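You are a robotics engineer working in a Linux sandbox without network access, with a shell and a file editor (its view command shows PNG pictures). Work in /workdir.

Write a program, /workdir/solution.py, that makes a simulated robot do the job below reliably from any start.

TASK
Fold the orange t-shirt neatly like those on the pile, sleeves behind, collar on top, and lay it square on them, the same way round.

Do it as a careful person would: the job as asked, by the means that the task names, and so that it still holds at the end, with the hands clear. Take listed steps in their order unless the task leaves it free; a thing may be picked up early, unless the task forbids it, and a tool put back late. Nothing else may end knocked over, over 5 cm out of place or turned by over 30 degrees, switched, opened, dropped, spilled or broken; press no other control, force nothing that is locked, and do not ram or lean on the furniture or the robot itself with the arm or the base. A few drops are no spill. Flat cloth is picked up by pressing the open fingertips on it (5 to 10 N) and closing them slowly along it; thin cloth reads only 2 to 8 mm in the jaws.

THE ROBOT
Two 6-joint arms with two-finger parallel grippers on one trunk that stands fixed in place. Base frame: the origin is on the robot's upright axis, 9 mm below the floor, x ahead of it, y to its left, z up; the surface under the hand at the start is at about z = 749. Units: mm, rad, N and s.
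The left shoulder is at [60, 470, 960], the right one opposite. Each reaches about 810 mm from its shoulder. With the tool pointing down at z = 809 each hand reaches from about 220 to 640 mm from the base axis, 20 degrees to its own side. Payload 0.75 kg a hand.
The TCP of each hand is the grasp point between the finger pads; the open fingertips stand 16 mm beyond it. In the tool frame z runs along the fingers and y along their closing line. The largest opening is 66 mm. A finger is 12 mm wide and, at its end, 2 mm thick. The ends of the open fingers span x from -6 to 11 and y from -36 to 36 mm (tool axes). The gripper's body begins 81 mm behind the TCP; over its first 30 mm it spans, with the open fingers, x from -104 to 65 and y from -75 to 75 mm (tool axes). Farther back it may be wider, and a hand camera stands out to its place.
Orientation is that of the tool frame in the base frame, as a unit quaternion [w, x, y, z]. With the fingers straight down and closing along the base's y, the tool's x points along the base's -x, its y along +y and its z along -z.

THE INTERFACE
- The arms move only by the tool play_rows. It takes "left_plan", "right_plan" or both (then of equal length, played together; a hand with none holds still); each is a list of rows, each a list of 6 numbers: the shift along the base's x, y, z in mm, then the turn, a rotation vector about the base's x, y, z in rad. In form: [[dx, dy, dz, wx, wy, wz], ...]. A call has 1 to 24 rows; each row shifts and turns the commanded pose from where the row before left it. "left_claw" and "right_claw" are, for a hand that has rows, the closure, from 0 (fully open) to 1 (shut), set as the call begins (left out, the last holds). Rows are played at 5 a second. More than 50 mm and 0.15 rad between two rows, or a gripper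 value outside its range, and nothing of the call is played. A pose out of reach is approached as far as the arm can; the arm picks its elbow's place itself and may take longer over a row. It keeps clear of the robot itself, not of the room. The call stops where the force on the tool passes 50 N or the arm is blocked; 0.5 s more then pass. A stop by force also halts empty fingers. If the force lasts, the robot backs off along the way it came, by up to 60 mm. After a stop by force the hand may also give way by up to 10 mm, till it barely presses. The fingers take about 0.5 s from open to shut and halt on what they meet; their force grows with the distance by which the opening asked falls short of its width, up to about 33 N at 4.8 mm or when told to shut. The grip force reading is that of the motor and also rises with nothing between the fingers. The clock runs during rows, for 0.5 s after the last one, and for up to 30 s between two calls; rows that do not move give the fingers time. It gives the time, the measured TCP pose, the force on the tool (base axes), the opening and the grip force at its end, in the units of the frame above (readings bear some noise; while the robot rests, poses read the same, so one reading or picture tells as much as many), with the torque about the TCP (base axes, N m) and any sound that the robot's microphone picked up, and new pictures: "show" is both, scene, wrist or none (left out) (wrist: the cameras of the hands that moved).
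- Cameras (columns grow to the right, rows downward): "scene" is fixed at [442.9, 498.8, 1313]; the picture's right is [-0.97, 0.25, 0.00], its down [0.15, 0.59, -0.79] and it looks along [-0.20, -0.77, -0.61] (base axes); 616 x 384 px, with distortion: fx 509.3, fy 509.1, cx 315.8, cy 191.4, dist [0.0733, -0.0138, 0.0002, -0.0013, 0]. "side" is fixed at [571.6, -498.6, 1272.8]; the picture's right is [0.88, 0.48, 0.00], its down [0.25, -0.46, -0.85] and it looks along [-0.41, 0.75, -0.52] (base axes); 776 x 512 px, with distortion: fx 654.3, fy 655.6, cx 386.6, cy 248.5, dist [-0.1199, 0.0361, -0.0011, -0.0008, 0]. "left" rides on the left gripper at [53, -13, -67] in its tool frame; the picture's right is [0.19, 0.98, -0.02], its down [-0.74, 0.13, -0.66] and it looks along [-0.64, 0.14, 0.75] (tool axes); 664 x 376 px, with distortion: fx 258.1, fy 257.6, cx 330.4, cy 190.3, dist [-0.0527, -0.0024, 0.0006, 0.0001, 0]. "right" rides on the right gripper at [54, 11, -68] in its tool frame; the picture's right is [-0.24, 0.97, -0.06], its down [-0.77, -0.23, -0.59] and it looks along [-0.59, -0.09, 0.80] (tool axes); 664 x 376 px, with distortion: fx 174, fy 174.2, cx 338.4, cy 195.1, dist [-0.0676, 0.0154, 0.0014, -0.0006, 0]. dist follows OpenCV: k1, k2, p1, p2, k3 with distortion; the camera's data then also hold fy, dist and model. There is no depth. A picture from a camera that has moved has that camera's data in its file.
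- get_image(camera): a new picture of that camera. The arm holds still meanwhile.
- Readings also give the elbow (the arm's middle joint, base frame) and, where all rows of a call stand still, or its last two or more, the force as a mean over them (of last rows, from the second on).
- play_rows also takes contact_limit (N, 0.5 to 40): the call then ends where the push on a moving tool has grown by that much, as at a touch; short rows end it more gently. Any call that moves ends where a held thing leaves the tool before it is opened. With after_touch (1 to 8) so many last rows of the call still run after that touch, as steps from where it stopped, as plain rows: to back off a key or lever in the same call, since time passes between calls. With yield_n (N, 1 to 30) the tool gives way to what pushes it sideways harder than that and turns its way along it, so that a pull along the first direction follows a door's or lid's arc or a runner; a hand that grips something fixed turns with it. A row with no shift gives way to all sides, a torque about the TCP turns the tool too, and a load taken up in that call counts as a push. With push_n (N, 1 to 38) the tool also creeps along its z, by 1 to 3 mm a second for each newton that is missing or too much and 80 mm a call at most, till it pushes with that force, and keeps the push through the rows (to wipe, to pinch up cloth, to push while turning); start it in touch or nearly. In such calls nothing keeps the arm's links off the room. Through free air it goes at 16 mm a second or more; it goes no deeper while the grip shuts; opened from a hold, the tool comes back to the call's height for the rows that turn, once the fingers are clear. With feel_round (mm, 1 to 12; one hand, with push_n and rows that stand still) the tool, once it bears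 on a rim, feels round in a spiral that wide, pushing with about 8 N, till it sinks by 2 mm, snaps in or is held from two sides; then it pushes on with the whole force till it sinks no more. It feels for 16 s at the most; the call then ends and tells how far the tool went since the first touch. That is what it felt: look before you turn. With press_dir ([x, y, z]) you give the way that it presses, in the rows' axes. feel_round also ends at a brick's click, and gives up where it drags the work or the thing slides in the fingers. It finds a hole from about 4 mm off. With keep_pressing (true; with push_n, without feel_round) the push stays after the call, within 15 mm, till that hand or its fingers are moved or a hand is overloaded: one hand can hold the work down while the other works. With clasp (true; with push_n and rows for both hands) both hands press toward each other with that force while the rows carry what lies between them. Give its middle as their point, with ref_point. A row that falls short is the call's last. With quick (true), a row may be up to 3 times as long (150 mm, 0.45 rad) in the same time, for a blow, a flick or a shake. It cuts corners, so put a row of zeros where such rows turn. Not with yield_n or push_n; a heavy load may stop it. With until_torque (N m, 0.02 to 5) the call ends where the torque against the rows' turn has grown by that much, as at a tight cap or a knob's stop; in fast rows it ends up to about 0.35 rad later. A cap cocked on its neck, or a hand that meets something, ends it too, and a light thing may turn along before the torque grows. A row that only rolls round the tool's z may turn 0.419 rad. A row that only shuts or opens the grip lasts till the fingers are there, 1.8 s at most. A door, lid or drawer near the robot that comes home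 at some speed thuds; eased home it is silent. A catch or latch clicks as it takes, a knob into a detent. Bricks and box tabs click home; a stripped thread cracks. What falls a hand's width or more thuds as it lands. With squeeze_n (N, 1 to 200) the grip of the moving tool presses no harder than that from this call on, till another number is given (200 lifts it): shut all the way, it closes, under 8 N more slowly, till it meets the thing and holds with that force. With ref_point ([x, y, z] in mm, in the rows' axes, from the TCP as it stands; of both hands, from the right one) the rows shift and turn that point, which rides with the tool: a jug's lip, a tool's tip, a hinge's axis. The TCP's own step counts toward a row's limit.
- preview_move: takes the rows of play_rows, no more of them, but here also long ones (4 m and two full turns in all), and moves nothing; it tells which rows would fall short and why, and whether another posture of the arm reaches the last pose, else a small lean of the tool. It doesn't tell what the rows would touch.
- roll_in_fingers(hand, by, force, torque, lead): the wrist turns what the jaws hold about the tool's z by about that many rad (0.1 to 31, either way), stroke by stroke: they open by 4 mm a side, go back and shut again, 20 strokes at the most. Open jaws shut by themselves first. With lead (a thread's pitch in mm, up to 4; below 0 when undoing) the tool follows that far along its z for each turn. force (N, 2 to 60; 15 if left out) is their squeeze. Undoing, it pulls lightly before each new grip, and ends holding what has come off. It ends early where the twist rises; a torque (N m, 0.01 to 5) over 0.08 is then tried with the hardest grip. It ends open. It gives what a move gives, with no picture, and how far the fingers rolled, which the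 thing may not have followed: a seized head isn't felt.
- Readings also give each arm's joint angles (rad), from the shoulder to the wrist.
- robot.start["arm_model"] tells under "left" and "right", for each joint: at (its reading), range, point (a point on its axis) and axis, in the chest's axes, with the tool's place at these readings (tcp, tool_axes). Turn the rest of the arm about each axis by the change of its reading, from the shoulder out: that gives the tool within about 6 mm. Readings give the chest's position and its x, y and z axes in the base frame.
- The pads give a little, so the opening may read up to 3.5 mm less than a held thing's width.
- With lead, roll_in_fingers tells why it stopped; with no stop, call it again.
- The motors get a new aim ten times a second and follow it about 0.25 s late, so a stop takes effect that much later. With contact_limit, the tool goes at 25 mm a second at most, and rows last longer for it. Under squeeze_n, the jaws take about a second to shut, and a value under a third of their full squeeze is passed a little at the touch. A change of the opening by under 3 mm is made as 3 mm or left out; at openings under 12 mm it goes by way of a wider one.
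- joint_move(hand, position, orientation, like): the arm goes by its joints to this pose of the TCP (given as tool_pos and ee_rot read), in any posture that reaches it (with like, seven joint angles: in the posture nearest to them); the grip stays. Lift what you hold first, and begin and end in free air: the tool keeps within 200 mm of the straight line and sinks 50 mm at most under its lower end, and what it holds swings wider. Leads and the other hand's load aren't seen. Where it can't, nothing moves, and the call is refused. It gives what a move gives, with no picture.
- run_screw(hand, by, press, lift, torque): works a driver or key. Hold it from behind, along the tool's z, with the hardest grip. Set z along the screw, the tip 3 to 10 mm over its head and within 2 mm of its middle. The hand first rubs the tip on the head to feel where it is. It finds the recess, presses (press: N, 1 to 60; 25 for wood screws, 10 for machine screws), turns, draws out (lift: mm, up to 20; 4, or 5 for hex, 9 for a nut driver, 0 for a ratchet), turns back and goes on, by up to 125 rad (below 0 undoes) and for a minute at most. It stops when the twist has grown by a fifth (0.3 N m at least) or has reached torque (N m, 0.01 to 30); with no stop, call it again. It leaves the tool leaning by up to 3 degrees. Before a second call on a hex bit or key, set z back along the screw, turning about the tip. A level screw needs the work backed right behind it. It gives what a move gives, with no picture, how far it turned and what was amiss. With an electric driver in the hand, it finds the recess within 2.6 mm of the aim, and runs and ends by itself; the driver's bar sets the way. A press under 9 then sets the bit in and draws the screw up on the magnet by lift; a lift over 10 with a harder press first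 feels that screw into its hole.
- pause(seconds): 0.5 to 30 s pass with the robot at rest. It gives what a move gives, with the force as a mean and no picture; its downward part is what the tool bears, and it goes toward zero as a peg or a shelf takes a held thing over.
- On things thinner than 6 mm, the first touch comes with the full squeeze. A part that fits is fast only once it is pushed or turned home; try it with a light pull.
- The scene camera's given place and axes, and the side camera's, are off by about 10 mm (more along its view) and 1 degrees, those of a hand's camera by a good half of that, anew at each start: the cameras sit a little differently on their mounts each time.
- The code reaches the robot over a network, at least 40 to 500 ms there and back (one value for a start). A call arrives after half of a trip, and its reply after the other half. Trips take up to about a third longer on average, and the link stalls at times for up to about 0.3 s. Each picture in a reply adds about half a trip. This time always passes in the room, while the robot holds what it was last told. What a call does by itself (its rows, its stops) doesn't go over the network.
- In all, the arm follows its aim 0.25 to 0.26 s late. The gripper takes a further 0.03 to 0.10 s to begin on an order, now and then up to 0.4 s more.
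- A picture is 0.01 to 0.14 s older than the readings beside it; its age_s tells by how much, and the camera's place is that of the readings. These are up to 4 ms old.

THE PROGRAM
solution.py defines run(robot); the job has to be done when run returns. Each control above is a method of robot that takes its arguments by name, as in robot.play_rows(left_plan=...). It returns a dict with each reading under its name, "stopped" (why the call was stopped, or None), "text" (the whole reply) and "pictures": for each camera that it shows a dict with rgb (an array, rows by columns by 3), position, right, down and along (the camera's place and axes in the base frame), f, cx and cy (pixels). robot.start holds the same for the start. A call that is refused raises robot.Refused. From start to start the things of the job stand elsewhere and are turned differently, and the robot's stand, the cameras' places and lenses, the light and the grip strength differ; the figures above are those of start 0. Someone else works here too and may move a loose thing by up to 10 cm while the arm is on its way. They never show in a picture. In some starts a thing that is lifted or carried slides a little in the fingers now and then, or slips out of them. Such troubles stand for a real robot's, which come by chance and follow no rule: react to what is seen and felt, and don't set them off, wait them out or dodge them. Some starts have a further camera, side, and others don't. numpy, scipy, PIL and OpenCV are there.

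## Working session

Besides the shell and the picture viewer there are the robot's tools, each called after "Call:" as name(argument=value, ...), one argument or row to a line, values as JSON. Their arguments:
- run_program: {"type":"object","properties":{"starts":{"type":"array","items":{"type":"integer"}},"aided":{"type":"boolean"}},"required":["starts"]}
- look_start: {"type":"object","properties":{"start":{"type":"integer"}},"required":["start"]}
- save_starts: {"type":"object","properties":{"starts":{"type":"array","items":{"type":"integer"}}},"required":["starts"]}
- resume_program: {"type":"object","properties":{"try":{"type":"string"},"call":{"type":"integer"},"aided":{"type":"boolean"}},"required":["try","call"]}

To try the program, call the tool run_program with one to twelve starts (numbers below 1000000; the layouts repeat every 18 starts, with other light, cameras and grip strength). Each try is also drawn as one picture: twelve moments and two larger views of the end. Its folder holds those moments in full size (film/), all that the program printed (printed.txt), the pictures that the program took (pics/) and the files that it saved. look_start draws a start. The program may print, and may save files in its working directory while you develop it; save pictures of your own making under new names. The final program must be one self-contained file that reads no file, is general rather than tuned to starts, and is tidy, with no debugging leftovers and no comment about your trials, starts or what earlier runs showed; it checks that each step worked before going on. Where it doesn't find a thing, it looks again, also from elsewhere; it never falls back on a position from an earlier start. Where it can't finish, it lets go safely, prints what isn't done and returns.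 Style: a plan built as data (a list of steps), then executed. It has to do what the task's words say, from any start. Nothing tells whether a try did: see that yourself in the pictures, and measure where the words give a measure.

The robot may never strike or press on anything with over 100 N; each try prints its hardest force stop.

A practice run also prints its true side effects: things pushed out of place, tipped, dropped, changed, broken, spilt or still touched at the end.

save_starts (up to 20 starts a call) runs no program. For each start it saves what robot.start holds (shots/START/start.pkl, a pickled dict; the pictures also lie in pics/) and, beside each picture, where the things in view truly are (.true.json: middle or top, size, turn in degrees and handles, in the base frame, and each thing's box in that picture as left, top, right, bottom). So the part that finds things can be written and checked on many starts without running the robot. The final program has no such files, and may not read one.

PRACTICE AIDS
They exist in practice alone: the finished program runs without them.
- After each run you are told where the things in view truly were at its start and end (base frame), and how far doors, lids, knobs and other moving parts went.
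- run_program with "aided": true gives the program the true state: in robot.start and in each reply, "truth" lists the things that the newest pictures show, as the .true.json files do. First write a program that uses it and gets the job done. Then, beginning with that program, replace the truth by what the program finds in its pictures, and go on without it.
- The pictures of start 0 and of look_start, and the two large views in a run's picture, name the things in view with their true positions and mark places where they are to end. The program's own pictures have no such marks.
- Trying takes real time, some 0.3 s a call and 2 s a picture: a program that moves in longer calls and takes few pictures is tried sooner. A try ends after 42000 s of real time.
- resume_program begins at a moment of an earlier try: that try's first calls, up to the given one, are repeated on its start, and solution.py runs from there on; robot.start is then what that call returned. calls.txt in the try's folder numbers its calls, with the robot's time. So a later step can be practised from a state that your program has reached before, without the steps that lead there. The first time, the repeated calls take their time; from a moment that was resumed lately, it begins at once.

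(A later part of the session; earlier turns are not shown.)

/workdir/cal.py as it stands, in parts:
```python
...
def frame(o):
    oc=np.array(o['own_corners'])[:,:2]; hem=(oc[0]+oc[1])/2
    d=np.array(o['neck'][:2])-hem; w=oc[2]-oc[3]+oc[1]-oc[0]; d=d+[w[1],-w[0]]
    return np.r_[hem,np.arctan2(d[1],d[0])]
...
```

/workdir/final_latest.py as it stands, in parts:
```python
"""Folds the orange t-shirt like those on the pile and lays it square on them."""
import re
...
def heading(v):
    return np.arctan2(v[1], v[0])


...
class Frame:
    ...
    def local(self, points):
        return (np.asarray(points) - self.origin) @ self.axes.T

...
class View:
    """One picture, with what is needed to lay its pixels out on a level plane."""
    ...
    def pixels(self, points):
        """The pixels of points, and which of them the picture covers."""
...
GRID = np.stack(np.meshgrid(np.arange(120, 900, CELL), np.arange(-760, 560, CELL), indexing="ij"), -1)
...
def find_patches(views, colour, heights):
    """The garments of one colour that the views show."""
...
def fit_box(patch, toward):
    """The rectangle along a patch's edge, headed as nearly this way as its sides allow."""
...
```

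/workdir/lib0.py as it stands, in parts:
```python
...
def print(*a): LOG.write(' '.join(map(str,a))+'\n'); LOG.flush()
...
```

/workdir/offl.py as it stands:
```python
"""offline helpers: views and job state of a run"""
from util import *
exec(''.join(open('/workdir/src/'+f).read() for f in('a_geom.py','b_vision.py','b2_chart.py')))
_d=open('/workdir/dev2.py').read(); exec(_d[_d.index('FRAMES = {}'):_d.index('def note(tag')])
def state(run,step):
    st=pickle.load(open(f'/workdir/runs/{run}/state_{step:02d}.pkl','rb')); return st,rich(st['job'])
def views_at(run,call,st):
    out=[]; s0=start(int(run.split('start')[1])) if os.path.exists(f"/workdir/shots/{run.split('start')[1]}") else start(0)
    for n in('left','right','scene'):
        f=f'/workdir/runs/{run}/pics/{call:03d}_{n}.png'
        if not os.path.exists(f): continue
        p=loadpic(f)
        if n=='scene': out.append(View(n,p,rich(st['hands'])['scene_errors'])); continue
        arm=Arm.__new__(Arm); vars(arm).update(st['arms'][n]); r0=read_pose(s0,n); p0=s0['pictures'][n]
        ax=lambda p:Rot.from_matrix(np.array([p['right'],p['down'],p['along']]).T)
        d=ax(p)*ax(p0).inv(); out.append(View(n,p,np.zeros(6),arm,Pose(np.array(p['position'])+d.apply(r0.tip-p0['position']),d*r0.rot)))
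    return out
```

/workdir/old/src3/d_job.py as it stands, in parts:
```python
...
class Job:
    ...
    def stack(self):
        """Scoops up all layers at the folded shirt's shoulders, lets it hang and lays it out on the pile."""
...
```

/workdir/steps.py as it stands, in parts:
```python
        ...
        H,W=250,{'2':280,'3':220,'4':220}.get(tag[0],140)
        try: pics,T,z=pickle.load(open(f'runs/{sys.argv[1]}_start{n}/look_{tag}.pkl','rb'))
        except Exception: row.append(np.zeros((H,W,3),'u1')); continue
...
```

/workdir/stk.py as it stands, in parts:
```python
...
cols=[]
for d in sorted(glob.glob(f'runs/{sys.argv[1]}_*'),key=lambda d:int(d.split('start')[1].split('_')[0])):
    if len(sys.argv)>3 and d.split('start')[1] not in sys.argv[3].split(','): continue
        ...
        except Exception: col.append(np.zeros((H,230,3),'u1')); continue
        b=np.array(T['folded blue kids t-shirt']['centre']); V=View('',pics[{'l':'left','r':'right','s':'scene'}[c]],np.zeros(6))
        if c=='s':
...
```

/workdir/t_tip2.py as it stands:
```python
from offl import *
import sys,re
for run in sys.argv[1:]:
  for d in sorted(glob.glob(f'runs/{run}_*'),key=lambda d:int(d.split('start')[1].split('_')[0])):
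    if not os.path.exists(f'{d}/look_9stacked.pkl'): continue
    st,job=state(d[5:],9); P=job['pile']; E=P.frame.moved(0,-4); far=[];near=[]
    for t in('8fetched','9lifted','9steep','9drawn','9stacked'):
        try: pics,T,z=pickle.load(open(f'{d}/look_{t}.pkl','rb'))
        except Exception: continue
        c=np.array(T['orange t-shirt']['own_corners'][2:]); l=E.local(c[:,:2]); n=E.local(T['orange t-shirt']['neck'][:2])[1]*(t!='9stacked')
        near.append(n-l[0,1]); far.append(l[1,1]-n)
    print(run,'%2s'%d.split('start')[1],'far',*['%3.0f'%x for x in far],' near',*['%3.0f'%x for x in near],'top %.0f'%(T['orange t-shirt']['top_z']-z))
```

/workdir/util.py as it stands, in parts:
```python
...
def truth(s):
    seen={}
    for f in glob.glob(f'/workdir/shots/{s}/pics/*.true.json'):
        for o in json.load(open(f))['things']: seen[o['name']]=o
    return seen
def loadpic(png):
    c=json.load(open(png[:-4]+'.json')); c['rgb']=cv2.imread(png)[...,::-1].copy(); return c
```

View /workdir/runs/047_start38/film.png

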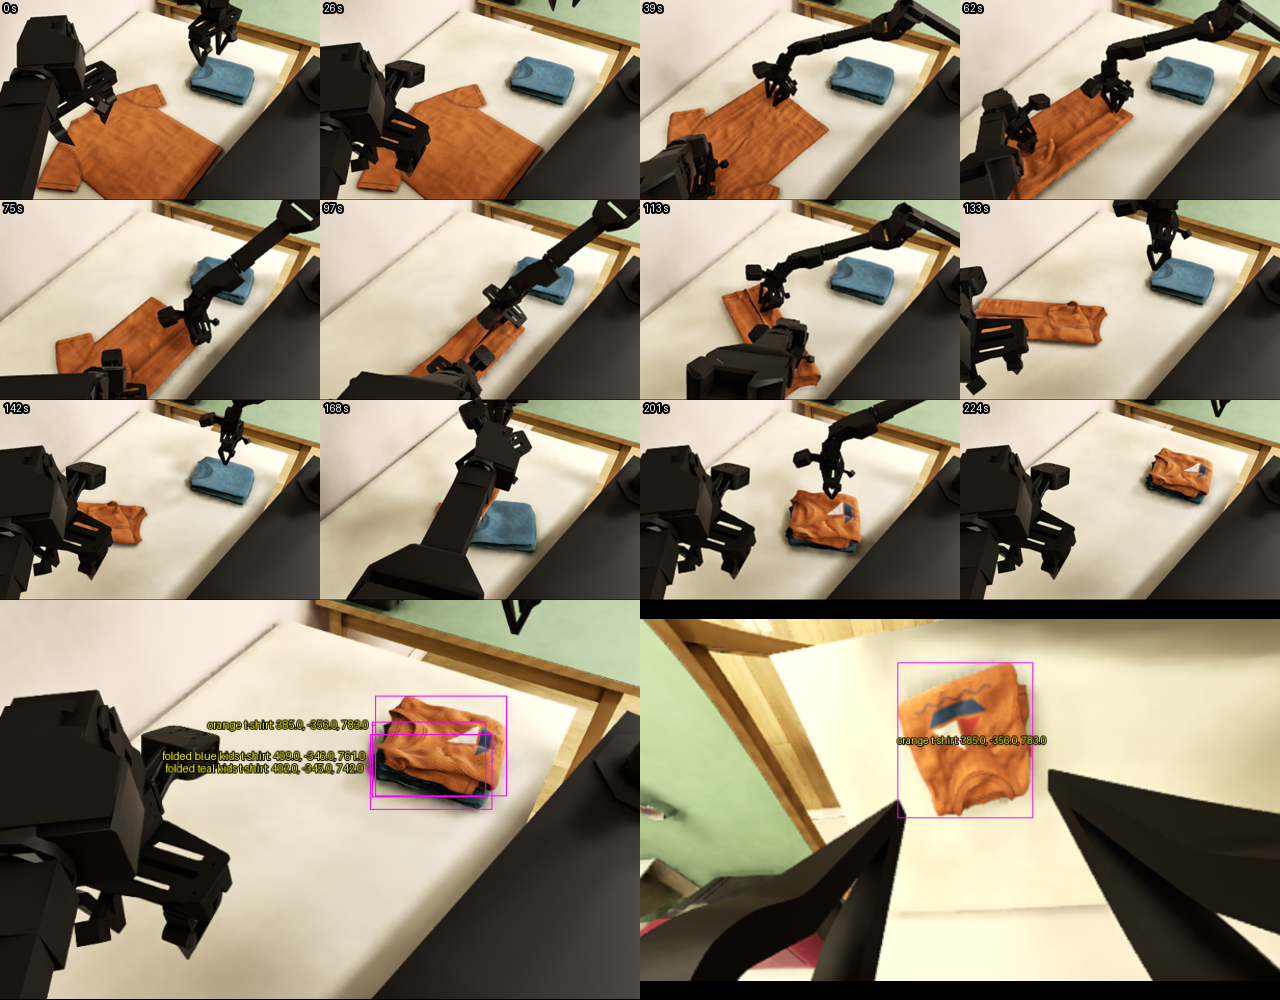

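```bash
cd /workdir && cat > fin.py <<'EOF'
"""fin.py RUN [starts]: end views of final-program runs: scene crop near the robot, top view at the end"""
from offl import *
import sys
cols=[]
for d in sorted(glob.glob(f'runs/{sys.argv[1]}_*'),key=lambda d:int(d.split('start')[1].split('_')[0])):
    n=int(d.split('start')[1].split('_')[0])
    if len(sys.argv)>2 and str(n) not in sys.argv[2].split(','): continue
    z=truth(n%18)['orange t-shirt']['centre'][2]-2
    rs=[f for f in sorted(glob.glob(d+'/pics/*_right.png')) if json.load(open(f[:-4]+'.json'))['position'][2]>z+360]
    def centre(f):
        V=View('',loadpic(f),np.zeros(6)); ps=find_patches([V],packet_mask,z+np.array([50,62]))
        ps=[p for p in ps if 0.7<p.cells.sum()*4/38000<1.4]
        return V,(min(ps,key=lambda p:np.linalg.norm(p.middle-V.place[:2])) if ps else None)
    V,p=centre(rs[-1]); col=[]; W=330
    near=None
    for f in rs[::-1][:6]:
        V2,p2=centre(f)
        if p2 and np.linalg.norm(p2.middle-(345,-95))<70: near=(f,p2); break
    im=np.zeros((230,W,3),'u1')
    if near:
        S=View('',loadpic(near[0].replace('right','scene')),np.zeros(6)); b=np.r_[near[1].middle,z+42]
        (cx,cy),_=S.pixels(b); k=np.linalg.norm(S.place-b)/S.picture['f']*1.0
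        im=cv2.warpAffine(S.rgb,np.array([[k,0,W/2-k*cx],[0,k,115-k*cy]]),(W,230),flags=cv2.INTER_CUBIC)
    col.append(im); im=np.zeros((260,W,3),'u1')
    if p:
        c=np.array(truth(n%18).get('folded blue kids t-shirt',{'corners':[[0,0,0],[0,1,0],[1,0,0],[1,1,0]]})['corners'])[:,:2]; c=c[np.argsort(c[:,0])]
        box=fit_box(p,heading(c[2:].mean(0)-c[:2].mean(0))); u,v=np.meshgrid(130-np.arange(260.),W/2-np.arange(W),indexing='ij')
        im=cv2.remap(V.rgb,V.pixels(np.dstack([box.frame.origin+np.stack([u,v],-1)@box.frame.axes,u*0+z+56]))[0].astype('f4'),None,cv2.INTER_CUBIC)
        out=(np.abs(box.frame.local(GRID[p.cells]))-[box.length/2,box.width/2]).max()
        print(n,'%.0f x %.0f out %.0f'%(box.length,box.width,out))
    col.append(im); im=np.vstack(col)[...,::-1].copy(); cv2.putText(im,str(n),(3,18),0,0.6,(255,0,0),2); cols.append(im)
while len(cols)%4 and len(cols)>4: cols.append(cols[0]*0)
cv2.imwrite('v/m.png',np.vstack([np.hstack(cols[i:i+4]) for i in range(0,len(cols),4)]))
EOF
python fin.py 047
```

```text
37 200 x 178 out 11
38 203 x 181 out 6
39 211 x 187 out 3
41 207 x 180 out 10
43 195 x 175 out 5
44 217 x 188 out 1
45 205 x 183 out 5
47 211 x 180 out 2
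48 211 x 173 out 2
50 210 x 182 out 3
51 214 x 175 out 3
53 220 x 181 out 2
```

View /workdir/v/m.png

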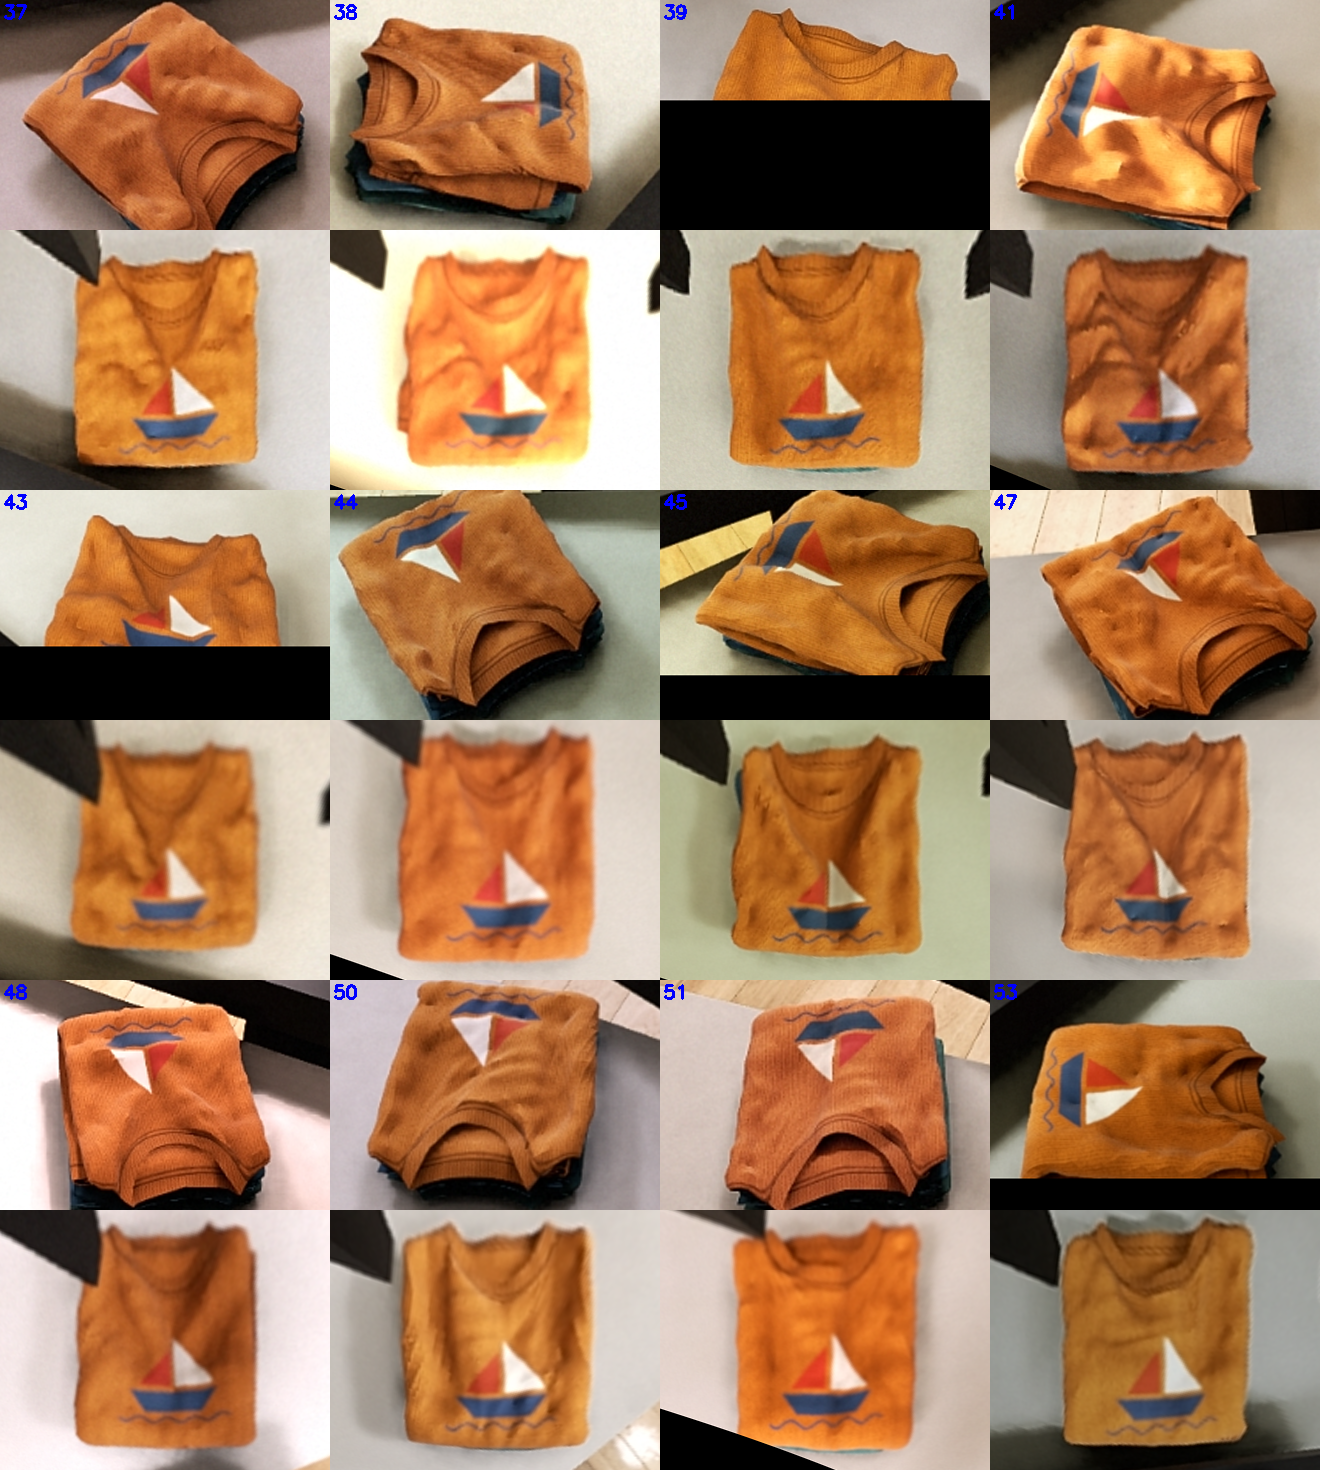

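```bash
cd /workdir && cp solution.py final_047.py && cp -r src src_047 && python t_tip2.py 042 043 044 045; grep -n "def fold_onto_pile" -A48 runs/043_start34/solution.py | cut -c1-170
```

```text
042  0 far -46  65  73  88  near -47 -45  -7  69 top 76
042  3 far -64  40  38  52  48  near -26 -54 -53 -34  38 top 80
042  6 far -68  39  44  56  76  near -62 -71 -73 -67 -38 top 81
042 19 far -72  45  56  86  near -48 -52 -57 -50 top 79
042 23 far -64  53  64  69  70  near -69 -63 -67 -59  60 top 81
042 25 far -66  49  76  73  near -64 -57 -49  27 top 77
042 26 far -69  58  65  79  81  near -61 -53 -56 -43  54 top 70
042 27 far -91  14  13  49  75  near -25 -47 -49 -28  23 top 77
042 28 far -67  54  70  63  near -64 -67 -59  27 top 74
042 31 far -30  79  87  94  97  near -39  70  68  90  72 top 81
042 34 far -32  85  90  72  95  near -37  71  66  83  80 top 75
042 35 far -63  45  51  79  71  near -58 -56 -58 -37  69 top 74
043 20 far -73  30  37  43  near -58 -57 -32  69 top 79
043 21 far -75  80 103 100  near -44 -49 103  77 top 80
043 22 far -41  62  60  70  near -47  91  90  89 top 79
043 24 far -63  51  72  94  near -67 -54 -46  38 top 83
043 27 far -80  54  51  79  near -40 -39 -34  38 top 79
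043 29 far -42  53  74  75  near -61 -41  60  84 top 74
043 30 far -61  52  60  59  near -68 -73 -71  -5 top 76
043 31 far -72  54  65  79  near -42  38 106  80 top 80
043 32 far -63  31  62  59  near -66 -66 -46  81 top 74
043 33 far -57  67  81  72  near -48 -54 -47  59 top 75
043 34 far -24  67  57  80  near -58 -62 -59  32 top 85
043 35 far -63  50  72  56  near -69 -63 -57  86 top 77
044 16 far -52  83  87  90  98  near -78 -69 -73 -63  68 top 78
044 19 far -73  53  57  57  74  near -43 -46 -47 -47  40 top 79
044 21 far -77  57  57  61  85  near -45 -44 -45 -37  55 top 85
044 22 far -49  35  33  34  51  near -35  56  52  84  59 top 81
044 24 far -74  48  47  56  81  near -60 -59 -60 -56 -10 top 81
044 26 far -49  88  96  94  95  near -86 -64 -66 -58  91 top 75
044 27 far -69  39  44  52  66  near -47 -53 -54 -49  64 top 85
044 28 far -27  74  73  67  76  near -51  44  40  74 100 top 76
044 29 far -37  68  72  79  91  near -70 -49  61  85  76 top 79
044 30 far -61  42  42  62  67  near -55 -67 -69 -68  15 top 76
044 33 far -70  61  63  77  80  near -62 -55 -60 -57 -24 top 78
045  0 far -69  62  65  88  87  near -59 -50 -51 -41  53 top 75
045 21 far -84  57  63  72  77  near -39 -44 -47 -41 -30 top 82
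045 22 far -69  54  59  63  72  near -35  54  46  80  45 top 80
045 26 far -37  70  76  78  67  near -95 -79 -80 -58  73 top 74
045 27 far -78  52  57  81 106  near -59 -64 -67 -64  25 top 78
045 28 far -46  76  82  67  74  near -53 -43  25  49  28 top 72
045 29 far -55  39  45  51  62  near -52 -48 -48 -34  52 top 80
045 30 far -51  58  54  66  56  near -64 -69 -71 -59  60 top 78
045 31 far -68  33  33  33  54  near -53 -12  60  83  76 top 76
045 34 far -50  29  41  42  90  near -52 -52 -50 -40  53 top 79
934:    def fold_onto_pile(self):
935-        """Draws the strip by its shoulders onto the pile, as far as its hem, and lays the upper half back over."""
936-        strip, grip, opening = fit_box(self.cloth, self.shirt.angle + np.pi), 34, 44
937-        lane, half = self.between_edges(strip.frame, grip - strip.length / 2)
938-        v, edge = half - 8, self.pile.frame.moved(self.pile.length / 2, -4)
939-        back, end = grip + 26 - LENGTH * self.scale[0], -4 - grip
940-
941-        def over_pile(*keys):
942-            return [self.at_sides(edge, u, PILE_TOP + height, v, *turns) for u, height, *turns in keys]
943-
944-        self.hover(self.level(self.at_sides(lane, 0, 40, half + 12 - opening / 2, 2, 12, -70)), opening, self.cloth)
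945-        self.hands.press(HANDS, 38, 7)
946-        self.pinch(-4)
947-        # A long drag over the pile's edge would roll up the top shirt; hung free, the strip would unfold.
948-        self.haul([self.at_sides(lane, 0, 8, v, 2, 12, -70), self.at_sides(lane, 0, 45, v, 4, 15, -60),
949-                   self.at_sides(lane, -5, 100, v, 5, 20, -50)] + over_pile((10, 150, 5, 28, -25)), pace=30)
950-        self.hands.true_up(HANDS, UP)
951-        self.haul(over_pile((-50, 205, 2, 34, 0), (-75, 245, 2, 34, 20)), pace=25, show="both")
952-        note("lifted")
953-        low = STAND_TOP + 28 - self.table - PILE_TOP
954-        self.hands.drop_trim(HANDS)
955-        self.haul(over_pile((-160, 210, 0, 34, 5), (-225, 145, 0, 34, -10), (-255, low, -2, 34, -15),
956-                            (back, low, -4, 34, -10), (back + 45, 145, -4, 34, 20)), pace=35)
957-        self.hands.true_up(HANDS, UP)
958-        lay = over_pile(*curve([(back + 50, 150, -4, 34, 20), (end - 200, 182, 0, 34, 25), (end - 140, 163, 2, 34, 25),
959-                                (end - 90, 126, 4, 34, 32), (end - 35, 72, 6, 36, 55), (end + 8, 24, 8, 38, 85)]))
960-        self.haul(lay[:2], pace=30, show="both")
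961-        note("drawn")
962-        self.hands.drop_trim(HANDS)
963-        self.haul(lay[2:], pace=30, show=SHOW2)
964-        self.stacked = True
965-        self.hands.shift(HANDS, opening=20, hold=1)
966-        self.hands.follow([self.at_sides(edge, end + 8, PILE_TOP + 32, v + 34, 8, 38, 85),
967-                           self.at_sides(edge, end, PILE_TOP + 95, v + 55, 8, 30, 85)], pace=25)
968-
969-    def hem_beyond(self, edge):
970-        """How far the hem of the held strip still lies beyond the pile's edge."""
971-        patch = self.spot(self.pile.frame.origin, orange_mask, (PILE_TOP + 14,), 400)
972-        along, across = edge.local(GRID[patch.cells] if patch else [edge.at(-100, 0)]).T
973-        hems = [along[np.abs(across - v) < 5].max(initial=-100) for v in range(-45, 46, 15)]
974-        note("hem", np.median(hems))
975-        return np.median(hems)
976-
977-    def folded_on_pile(self):
978-        pile = self.pile
979-        self.see_pile()
980-        if not self.stacked:
981-            self.see_shirt(2)
982-            return False
```

```bash
cd /workdir && cat > sq.py <<'EOF'
"""sq.py RUN tags starts [cam]: crops round the shirt at stages"""
from offl import *
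import sys
rows=[]; cam=sys.argv[4] if len(sys.argv)>4 else 'scene'
for n in sys.argv[3].split(','):
    row=[]
    for tag in sys.argv[2].split(','):
        W,H=330,280
        try: pics,T,z=pickle.load(open(f'runs/{sys.argv[1]}_start{n}/look_{tag}.pkl','rb')); V=View('',pics[cam],np.zeros(6))
        except Exception: row.append(np.zeros((H,W,3),'u1')); continue
        b=np.array(T['orange t-shirt']['centre']); (cx,cy),_=V.pixels(b); k=np.linalg.norm(V.place-b)/V.picture['f']*0.75
        im=cv2.warpAffine(V.rgb,np.array([[k,0,W/2-k*cx],[0,k,H/2-k*cy]]),(W,H),flags=cv2.INTER_CUBIC)[...,::-1].copy()
        cv2.putText(im,n+':'+tag,(3,14),0,0.5,(255,120,0),1); row.append(im)
    rows.append(np.hstack(row))
cv2.imwrite('v/m.png',np.vstack(rows))
EOF
python sq.py 046 9lifted,9steep,9drawn,9stacked 27,31,30,16
```

```text
(no output)
```

View /workdir/v/m.png

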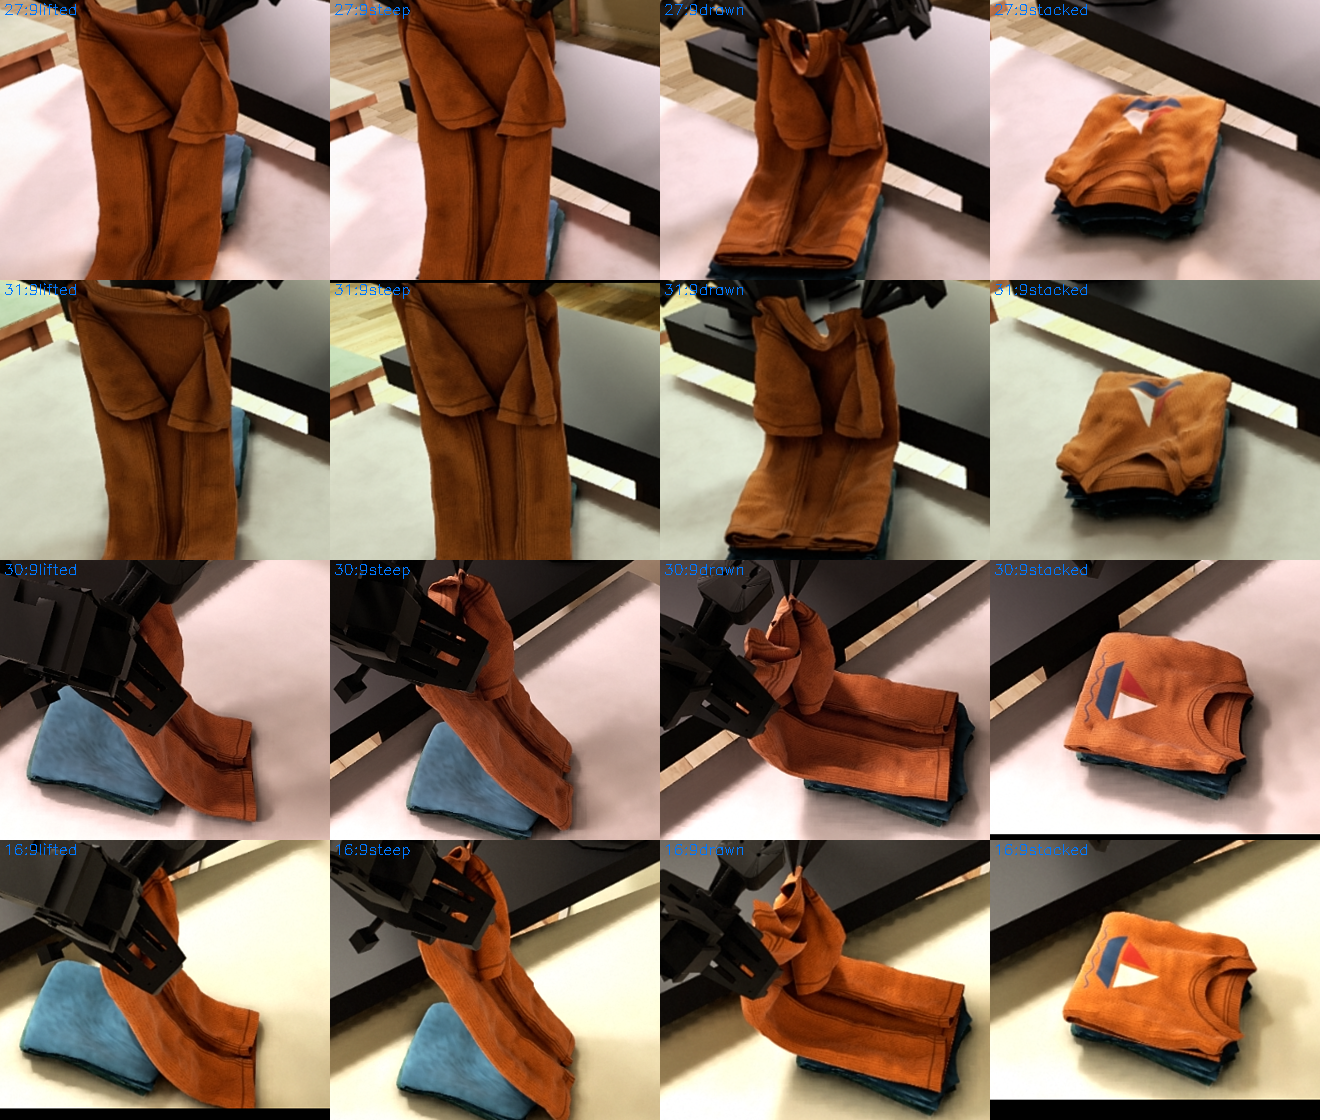

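```bash
cd /workdir && for f in e5 e7 e8 e9 e10 e12 e14 e15 e16 e17 e18 e19 x1 exp; do echo "== $f: $(wc -l < $f.py) $(grep -E '^def |^ *#' $f.py | cut -c1-70 | tr '\n' ';' | cut -c1-420)"; done; ls old; ls runs | cut -d_ -f1 | uniq -c | tr '\n' ' '
```

```text
== e5: 14 def run(robot):;
== e7: 14 def run(robot):;
== e8: 12 def run(robot):;
== e9: 12 def run(robot):;
== e10: 14 def run(robot):;
== e12: 17 def run(robot):;
== e14: 23 def centre(name): return np.array([o for n,o in TRUTH.items() if name ;def run(robot):;
== e15: 17 def centre(name): return np.array([o for n,o in TRUTH.items() if name ;def run(robot):;
== e16: 14 def centre(name): return np.array([o for n,o in TRUTH.items() if name ;def run(robot):;
== e17: 13 def centre(name): return np.array([o for n,o in TRUTH.items() if name ;def run(robot):;
== e18: 15 def run(robot):;
== e19: 16 def run(robot):;
== x1: 13 def pinch_test(job):;def _plan(): return [_p0()[0],Step('pinch',pinch_test)];
== exp: 24 def exp_fold(self):;def run(robot):;
src2
src3
      1 002       4 003       8 004       8 005       1 006       1 007       1 008       1 009       1 010       1 011       1 012       1 013       1 014       1 015       1 016       1 017       1 018       1 019      12 020       1 021      12 022       4 023       8 024       1 025       8 026       1 027       8 028       1 029       1 030       8 031       1 032       1 033       1 034       1 035      12 036       1 037       1 038       1 039       1 040       1 041      12 042      12 043      12 044      10 045      12 046      12 047 
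```

```bash
cd /workdir && for f in e7 e8 e9 e10 e12 e14 e16 e18; do echo "== $f"; cat $f.py | cut -c1-230; done | head -130
```

```text
== e7
def run(robot):
    H,z,off=setup(robot,2,{'left':[-2.8,-0.1,0.8,-0.4,1.9,0.1],'right':[-1.2,2.6,-8.8,-1.2,2.4,0.3]})
    f=Frame(np.array([346,-137])+off,88.5*DEG); g=Frame((650,0),181*DEG)
    slide(H,z,f,g,{'left':(330,-50),'right':(110,50)},{'left':0*DEG,'right':180*DEG},bulge=(30,20))
    o=look(H,z,g.at(220,0),'turned')
    near,far,wn,wf=box(o,off); neck=np.array(o['neck'][:2])+off
    f=Frame(neck,heading(far-neck)); L=np.linalg.norm(far-neck); log(f.origin,f.angle/DEG,L,wf)
    d=L/2-22
    turnover(H,z,f,wf/2,L-22,[(L/2+d*np.cos(np.pi*t)+4*t,20+0.8*d*np.sin(np.pi*t),t) for t in np.linspace(0,1,17)[1:]],22,-12)
    o=look(H,z,f.at(110,0),'folded')
    near,far,wn,wf=box(o,off); neck=np.array(o['neck'][:2])+off
    f=Frame(far,heading(far-neck)); log(f.origin,f.angle/DEG,wf); t=590-far[0]
    turnover(H,z,f,wf/2,-22,[(-22,60,.1),(t*.2,130,.25),(t*.6,200,.4),(t,245,.5),(t-30,220,.5),(t-100,175,.6),(t-190,90,.8),(t-260,20,1)],0,0)
    o=look(H,z,(440,0),'flipped')
== e8
def run(robot):
    H,z,off=setup(robot,2,{'left': [-2.7, -0.3, -8.1, 0.3, 1.7, 0.1], 'right': [0.5, 2.9, -1.0, -0.2, 1.6, 0.7]})
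    o=look(H,z,(430,0),'turned')
    near,far,wn,wf=box(o,off); neck=np.array(o['neck'][:2])+off
    f=Frame(neck,heading(far-neck)); L=np.linalg.norm(far-neck); log(f.origin,f.angle/DEG,L,wf)
    d=L/2-22
    turnover(H,z,f,wf/2,L-22,[(L/2+d*np.cos(np.pi*t)+4*t,20+0.8*d*np.sin(np.pi*t),t) for t in np.linspace(0,1,17)[1:]],33,-15)
    o=look(H,z,f.at(110,0),'folded')
    near,far,wn,wf=box(o,off); neck=np.array(o['neck'][:2])+off
    f=Frame(far,heading(far-neck)); log(f.origin,f.angle/DEG,wf); t=590-far[0]
    turnover(H,z,f,wf/2,-22,[(-22,60,.1),(t*.2,130,.25),(t*.6,200,.4),(t,245,.5),(t-30,220,.5),(t-100,175,.6),(t-190,90,.8),(t-260,20,1)],0,0)
    o=look(H,z,(440,0),'flipped')
== e9
def run(robot):
    H,z,off=setup(robot,2,{'left': [-2.7, -0.3, -8.1, 0.3, 1.7, 0.1], 'right': [0.5, 2.9, -1.0, -0.2, 1.6, 0.7]})
    f=Frame((222.5,3),-2.4*DEG); L=423; half=87; u0=34; u1=L-36
    edgegrip(H,z,{h:(f.at(u0,SIDE[h]*half),f.angle-SIDE[h]*88*DEG,-SIDE[h]*90) for h in HANDS},tilt=12,w=44)
    def W(h,t,v=76,dz=0):
        s=SIDE[h]
        return S(f.at(u0+(u1-u0)*(1-np.cos(np.pi*t))/2,s*v),z+14+6*t+110*np.sin(np.pi*t)+dz,f.angle-s*np.interp(t,(0,.3,1),(88,65,55))*DEG,s*np.interp(t,(0,.7,1),(-90,70,80)),np.interp(t,(0,.25,.6,1),(12,22,25,38)))
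    T=np.linspace(0,1,19)[1:]
    for k in range(3): H.follow({h:[W(h,t) for t in T[6*k:6*k+6]] for h in HANDS},show='both')
    H.shift(HANDS,opening=20,hold=1)
    H.follow({h:[W(h,1,110,10),W(h,1,130,70)] for h in HANDS},pace=25)
    o=look(H,z,(540,0),'folded')
== e10
def run(robot):
    H,z,off=setup(robot,2,ERR); pile=Frame((283,-399),19*DEG); R=['right']
    H.swing({'left':Pose(np.array([300,300,z+330]),lean((0.3,-1),.3)*yawed(-1.3))})
    f=Frame(np.array([437,0])+off,-2*DEG)
    g=Frame(pile.at(255,0),pile.angle) if MODE=='end' else Frame(pile.at(25,215),pile.angle)
    slide(H,z,f,g,{'right':(70,-20)},{'right':pile.angle+20*DEG},mid=110,opening=66)
    H.swing({'right':Pose(P3(g.at(30,-30),z+240),yawed(g.angle))},opening=66,show='both'); o=snap(H,'slid',z)
    c=np.array(o['corners'])[:,:2]+off; log('corners in goal',g.local(c).round().tolist())
    m=g.local(c).mean(0); g=Frame(g.at(m[0]-104,m[1]),g.angle)
    if MODE=='end': 
        g2=Frame(g.at(45,0),g.angle); slide(H,z,g,g2,{'right':(50,0)},{'right':pile.angle},mid=110,opening=66); g=g2
        drag(H,z,g.at(-5,0),g.angle,-90,pile.at(3,0),pile.angle,tilt=25,tilt2=8)
    else: drag(H,z,g.at(95,-95),g.angle+np.pi/2,-90,pile.at(105,-95),pile.angle+np.pi/2,tilt=25)
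    H.swing({'right':Pose(P3(pile.at(40,0),z+260),yawed(pile.angle))},opening=66,show='both'); snap(H,'end',z)
== e12
def run(robot):
    H,z,off=setup(robot,2,ERR); pile=Frame((283,-399),19*DEG); h='right'; R=[h]
    H.swing({'left':Pose(np.array([250,330,z+330]),lean((0.3,-1),.3)*yawed(-1.2))})
    f=Frame(np.array([432,0])+off,-2*DEG)
    scoop(H,z,{h:(f.at(0,0),f.angle,90)},tilt=30,w=56,push=14)
    def W(f,u,dz,t): return S(f.at(u,0),z+dz,f.angle,90,t)
    H.follow({h:[W(f,30,22,20)]},pace=20)
    g=Frame((340,-60),0)
    t=MODE
    H.follow({h:[W(g,20,25,t),W(g,25,80,t),W(g,45,150,t)]},pace=30,show='both')
    H.follow({h:[W(g,70,230,t),S((400,-130),z+275,0,90,t)]},pace=30,show='both'); snap(H,'hang',z)
    H.follow({h:[W(pile,225,275,t),W(pile,225,235,t)]},pace=25,show='both'); snap(H,'over',z)
    H.follow({h:[W(pile,150,205,0),W(pile,90,160,0)]},pace=25,show='both')
    H.follow({h:[W(pile,45,105,5),W(pile,20,62,8)]},pace=25,show='both')
    H.shift(R,opening=36,hold=1)
    H.follow({h:[W(pile,-5,75,5),W(pile,-10,130,0)]},pace=20)
    H.swing({'right':Pose(P3(pile.at(40,0),z+260),yawed(pile.angle))},opening=66,show='both'); snap(H,'end',z)
== e14
def centre(name): return np.array([o for n,o in TRUTH.items() if name in n][0]['centre'][:2])
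def run(robot):
    H,z,off=setup(robot,2,ERR); pile=Frame((283,-399),19*DEG); c0=pile.local(centre('blue kids'))
    f=Frame(np.array([432,0])+off,-2*DEG); g=Frame((495,10),0)
    H.swing({'right':Pose(P3(pile.at(40,0),z+260),yawed(pile.angle))})
    slide(H,z,f,g,{'left':(70,0)},{'left':0},mid=110,opening=66)
    H.swing({'left':Pose(np.array([300,260,z+300]),lean((0.3,-1),.2)*yawed(-1.2))})
    p=Frame((240,-10),0)
    slide(H,z+38,pile,p,{'right':(110,0)},{'right':0},mid=110,opening=66,force=5)
    o=look(H,z,(470,0),'near'); near,far,wn,wf=box(o,off); f=Frame(near-[5,0],heading(far-near))
    p=Frame(centre('blue kids')-c0,0); log('pile',p.origin,centre('teal'),'packet',f.origin,f.angle/DEG,wn)
    edgegrip(H,z,{h:(f.at(20,SIDE[h]*wn/2),f.angle-SIDE[h]*75*DEG,-SIDE[h]*90) for h in HANDS},tilt=26,w=58,gap=10)
    def W(h,f,u,dz,roll,tilt,v=80):
        s=SIDE[h]; return S(f.at(u,s*v),z+dz,f.angle-s*75*DEG,-s*roll,tilt)
    H.follow({h:[W(h,f,24,60,80,26),W(h,f,30,160,50,26)] for h in HANDS},pace=30,show='both')
    H.follow({h:[W(h,f,30,245,30,26),W(h,p,240,250,30,26)] for h in HANDS},pace=30,show='both'); snap(H,'hang',z)
    H.follow({h:[W(h,p,190,245,35,24),W(h,p,130,215,45,22)] for h in HANDS},pace=25,show='both')
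    H.follow({h:[W(h,p,75,160,60,18),W(h,p,40,105,80,16),W(h,p,24,56,90,15)] for h in HANDS},pace=25,show='both')
    H.shift(HANDS,opening=24,hold=1)
    H.follow({h:[W(h,p,24,68,90,15,112),W(h,p,24,130,90,15,135)] for h in HANDS},pace=25)
    look(H,z+40,(350,0),'laid'); log(centre('blue kids'),centre('teal'))
    slide(H,z+58,p,pile,{'right':(110,0)},{'right':pile.angle},mid=110,opening=66,force=5)
    H.swing({'right':Pose(P3(pile.at(40,0),z+260),yawed(pile.angle))},opening=66,show='both'); snap(H,'end',z)
== e16
def centre(name): return np.array([o for n,o in TRUTH.items() if name in n][0]['centre'][:2])
def run(robot):
    H,z,off=setup(robot,2,ERR); pile=Frame((283,-399),19*DEG)
    f=Frame((481.5,10.7),-8.5*DEG); p=Frame((252,-38),-3*DEG); half=95; U=66
    scoop(H,z,{h:(f.at(U-12,SIDE[h]*half),f.angle-SIDE[h]*75*DEG,SIDE[h]*90) for h in HANDS},tilt=40,w=56,push=14)
    def V(h,f,u,dz,tilt,v,roll):
        s=SIDE[h]; return S(f.at(u,s*v),z+dz,f.angle-s*85*DEG,s*(90+roll),tilt)
    H.follow({h:[V(h,f,U,70,45,74,10),V(h,f,U,130,55,78,30),V(h,f,U-15,200,55,78,40)] for h in HANDS},pace=25,show='both'); snap(H,'hang',z)
    H.follow({h:[V(h,p,200,195,55,78,40)] for h in HANDS},pace=25,show='both'); snap(H,'over',z)
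    H.follow({h:[V(h,p,160,178,55,78,40),V(h,p,112,145,55,78,35)] for h in HANDS},pace=20,show='both'); snap(H,'mid',z)
    H.follow({h:[V(h,p,82,102,52,78,20),V(h,p,U,56,48,78,0)] for h in HANDS},pace=20,show='both')
    H.shift(HANDS,opening=30,hold=1)
    H.follow({h:[V(h,p,U,62,48,115,0),V(h,p,U,130,30,135,0)] for h in HANDS},pace=25)
    look(H,z+40,(350,0),'laid'); log(centre('blue kids'),centre('teal'))
== e18
def run(robot):
    H,z,off=setup(robot,2,{'left': [-2.7, -0.3, -8.1, 0.3, 1.7, 0.1], 'right': [0.5, 2.9, -1.0, -0.2, 1.6, 0.7]})
    f=Frame((222.5,3),-2.4*DEG); L=423; half=91; u0=L-28; u1=40; m=(u0+u1)/2
    scoop(H,z,{h:(f.at(u0-14,SIDE[h]*half),f.angle-SIDE[h]*58*DEG,SIDE[h]*90) for h in HANDS},tilt=38,w=50,push=14)
    K=curve([(u0,18,68,32,38,90),(u0-15,75,72,30,38,75),(m+120,140,76,25,38,45),(m+60,182,78,18,38,15),(m,195,78,10,38,0),(m-40,170,78,5,36,0),(m-80,134,78,0,33,-8),(m-120,97,78,0,30,-25),(m-155,60,78,0,25,-55),(u1-4,28,78,2,18,-8
    for k in (K[:8],K[8:12],K[12:16],K[16:]): play(H,f,z,k,show='scene')
    H.shift(HANDS,opening=20,hold=1)
    play(H,f,z,[(u1-4,38,110,2,18,-85),(u1,100,130,2,12,-85)],pace=25)
    o=look(H,z,(340,0),'folded')
    pk=tframe(o,off,0); pile=Frame(centre('teal')+off,19*DEG)
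    H.swing({'right':Pose(P3(pile.at(-70,0),z+260),yawed(pile.angle))})
    push(H,'left',z+6,pk,Frame((585,0),0),0)
    H.swing({'left':Pose(np.array([300,260,z+300]),lean((0.3,-1),.2)*yawed(-1.2))})
    push(H,'right',z+28,pile,Frame((335,0),0),0)
    o=look(H,z,(470,0),'near'); log(thing('blue kids'),thing('teal'))
```

```bash
cd /workdir && python - <<'EOF'
import cv2,glob,numpy as np
rows=[]
for r in range(7,20):
    d=glob.glob(f'runs/{r:03d}_*')[0]; fs=sorted(glob.glob(d+'/film/*.png'))
    ims=[cv2.resize(cv2.imread(fs[i]),(190,118),interpolation=cv2.INTER_AREA) for i in np.linspace(1,len(fs)-1,7).round().astype(int)]
    im=np.hstack(ims); cv2.putText(im,str(r),(3,16),0,0.6,(255,0,0),2); rows.append(im)
cv2.imwrite('v/m.png',np.vstack(rows))
EOF
```

```text
(no output)
```

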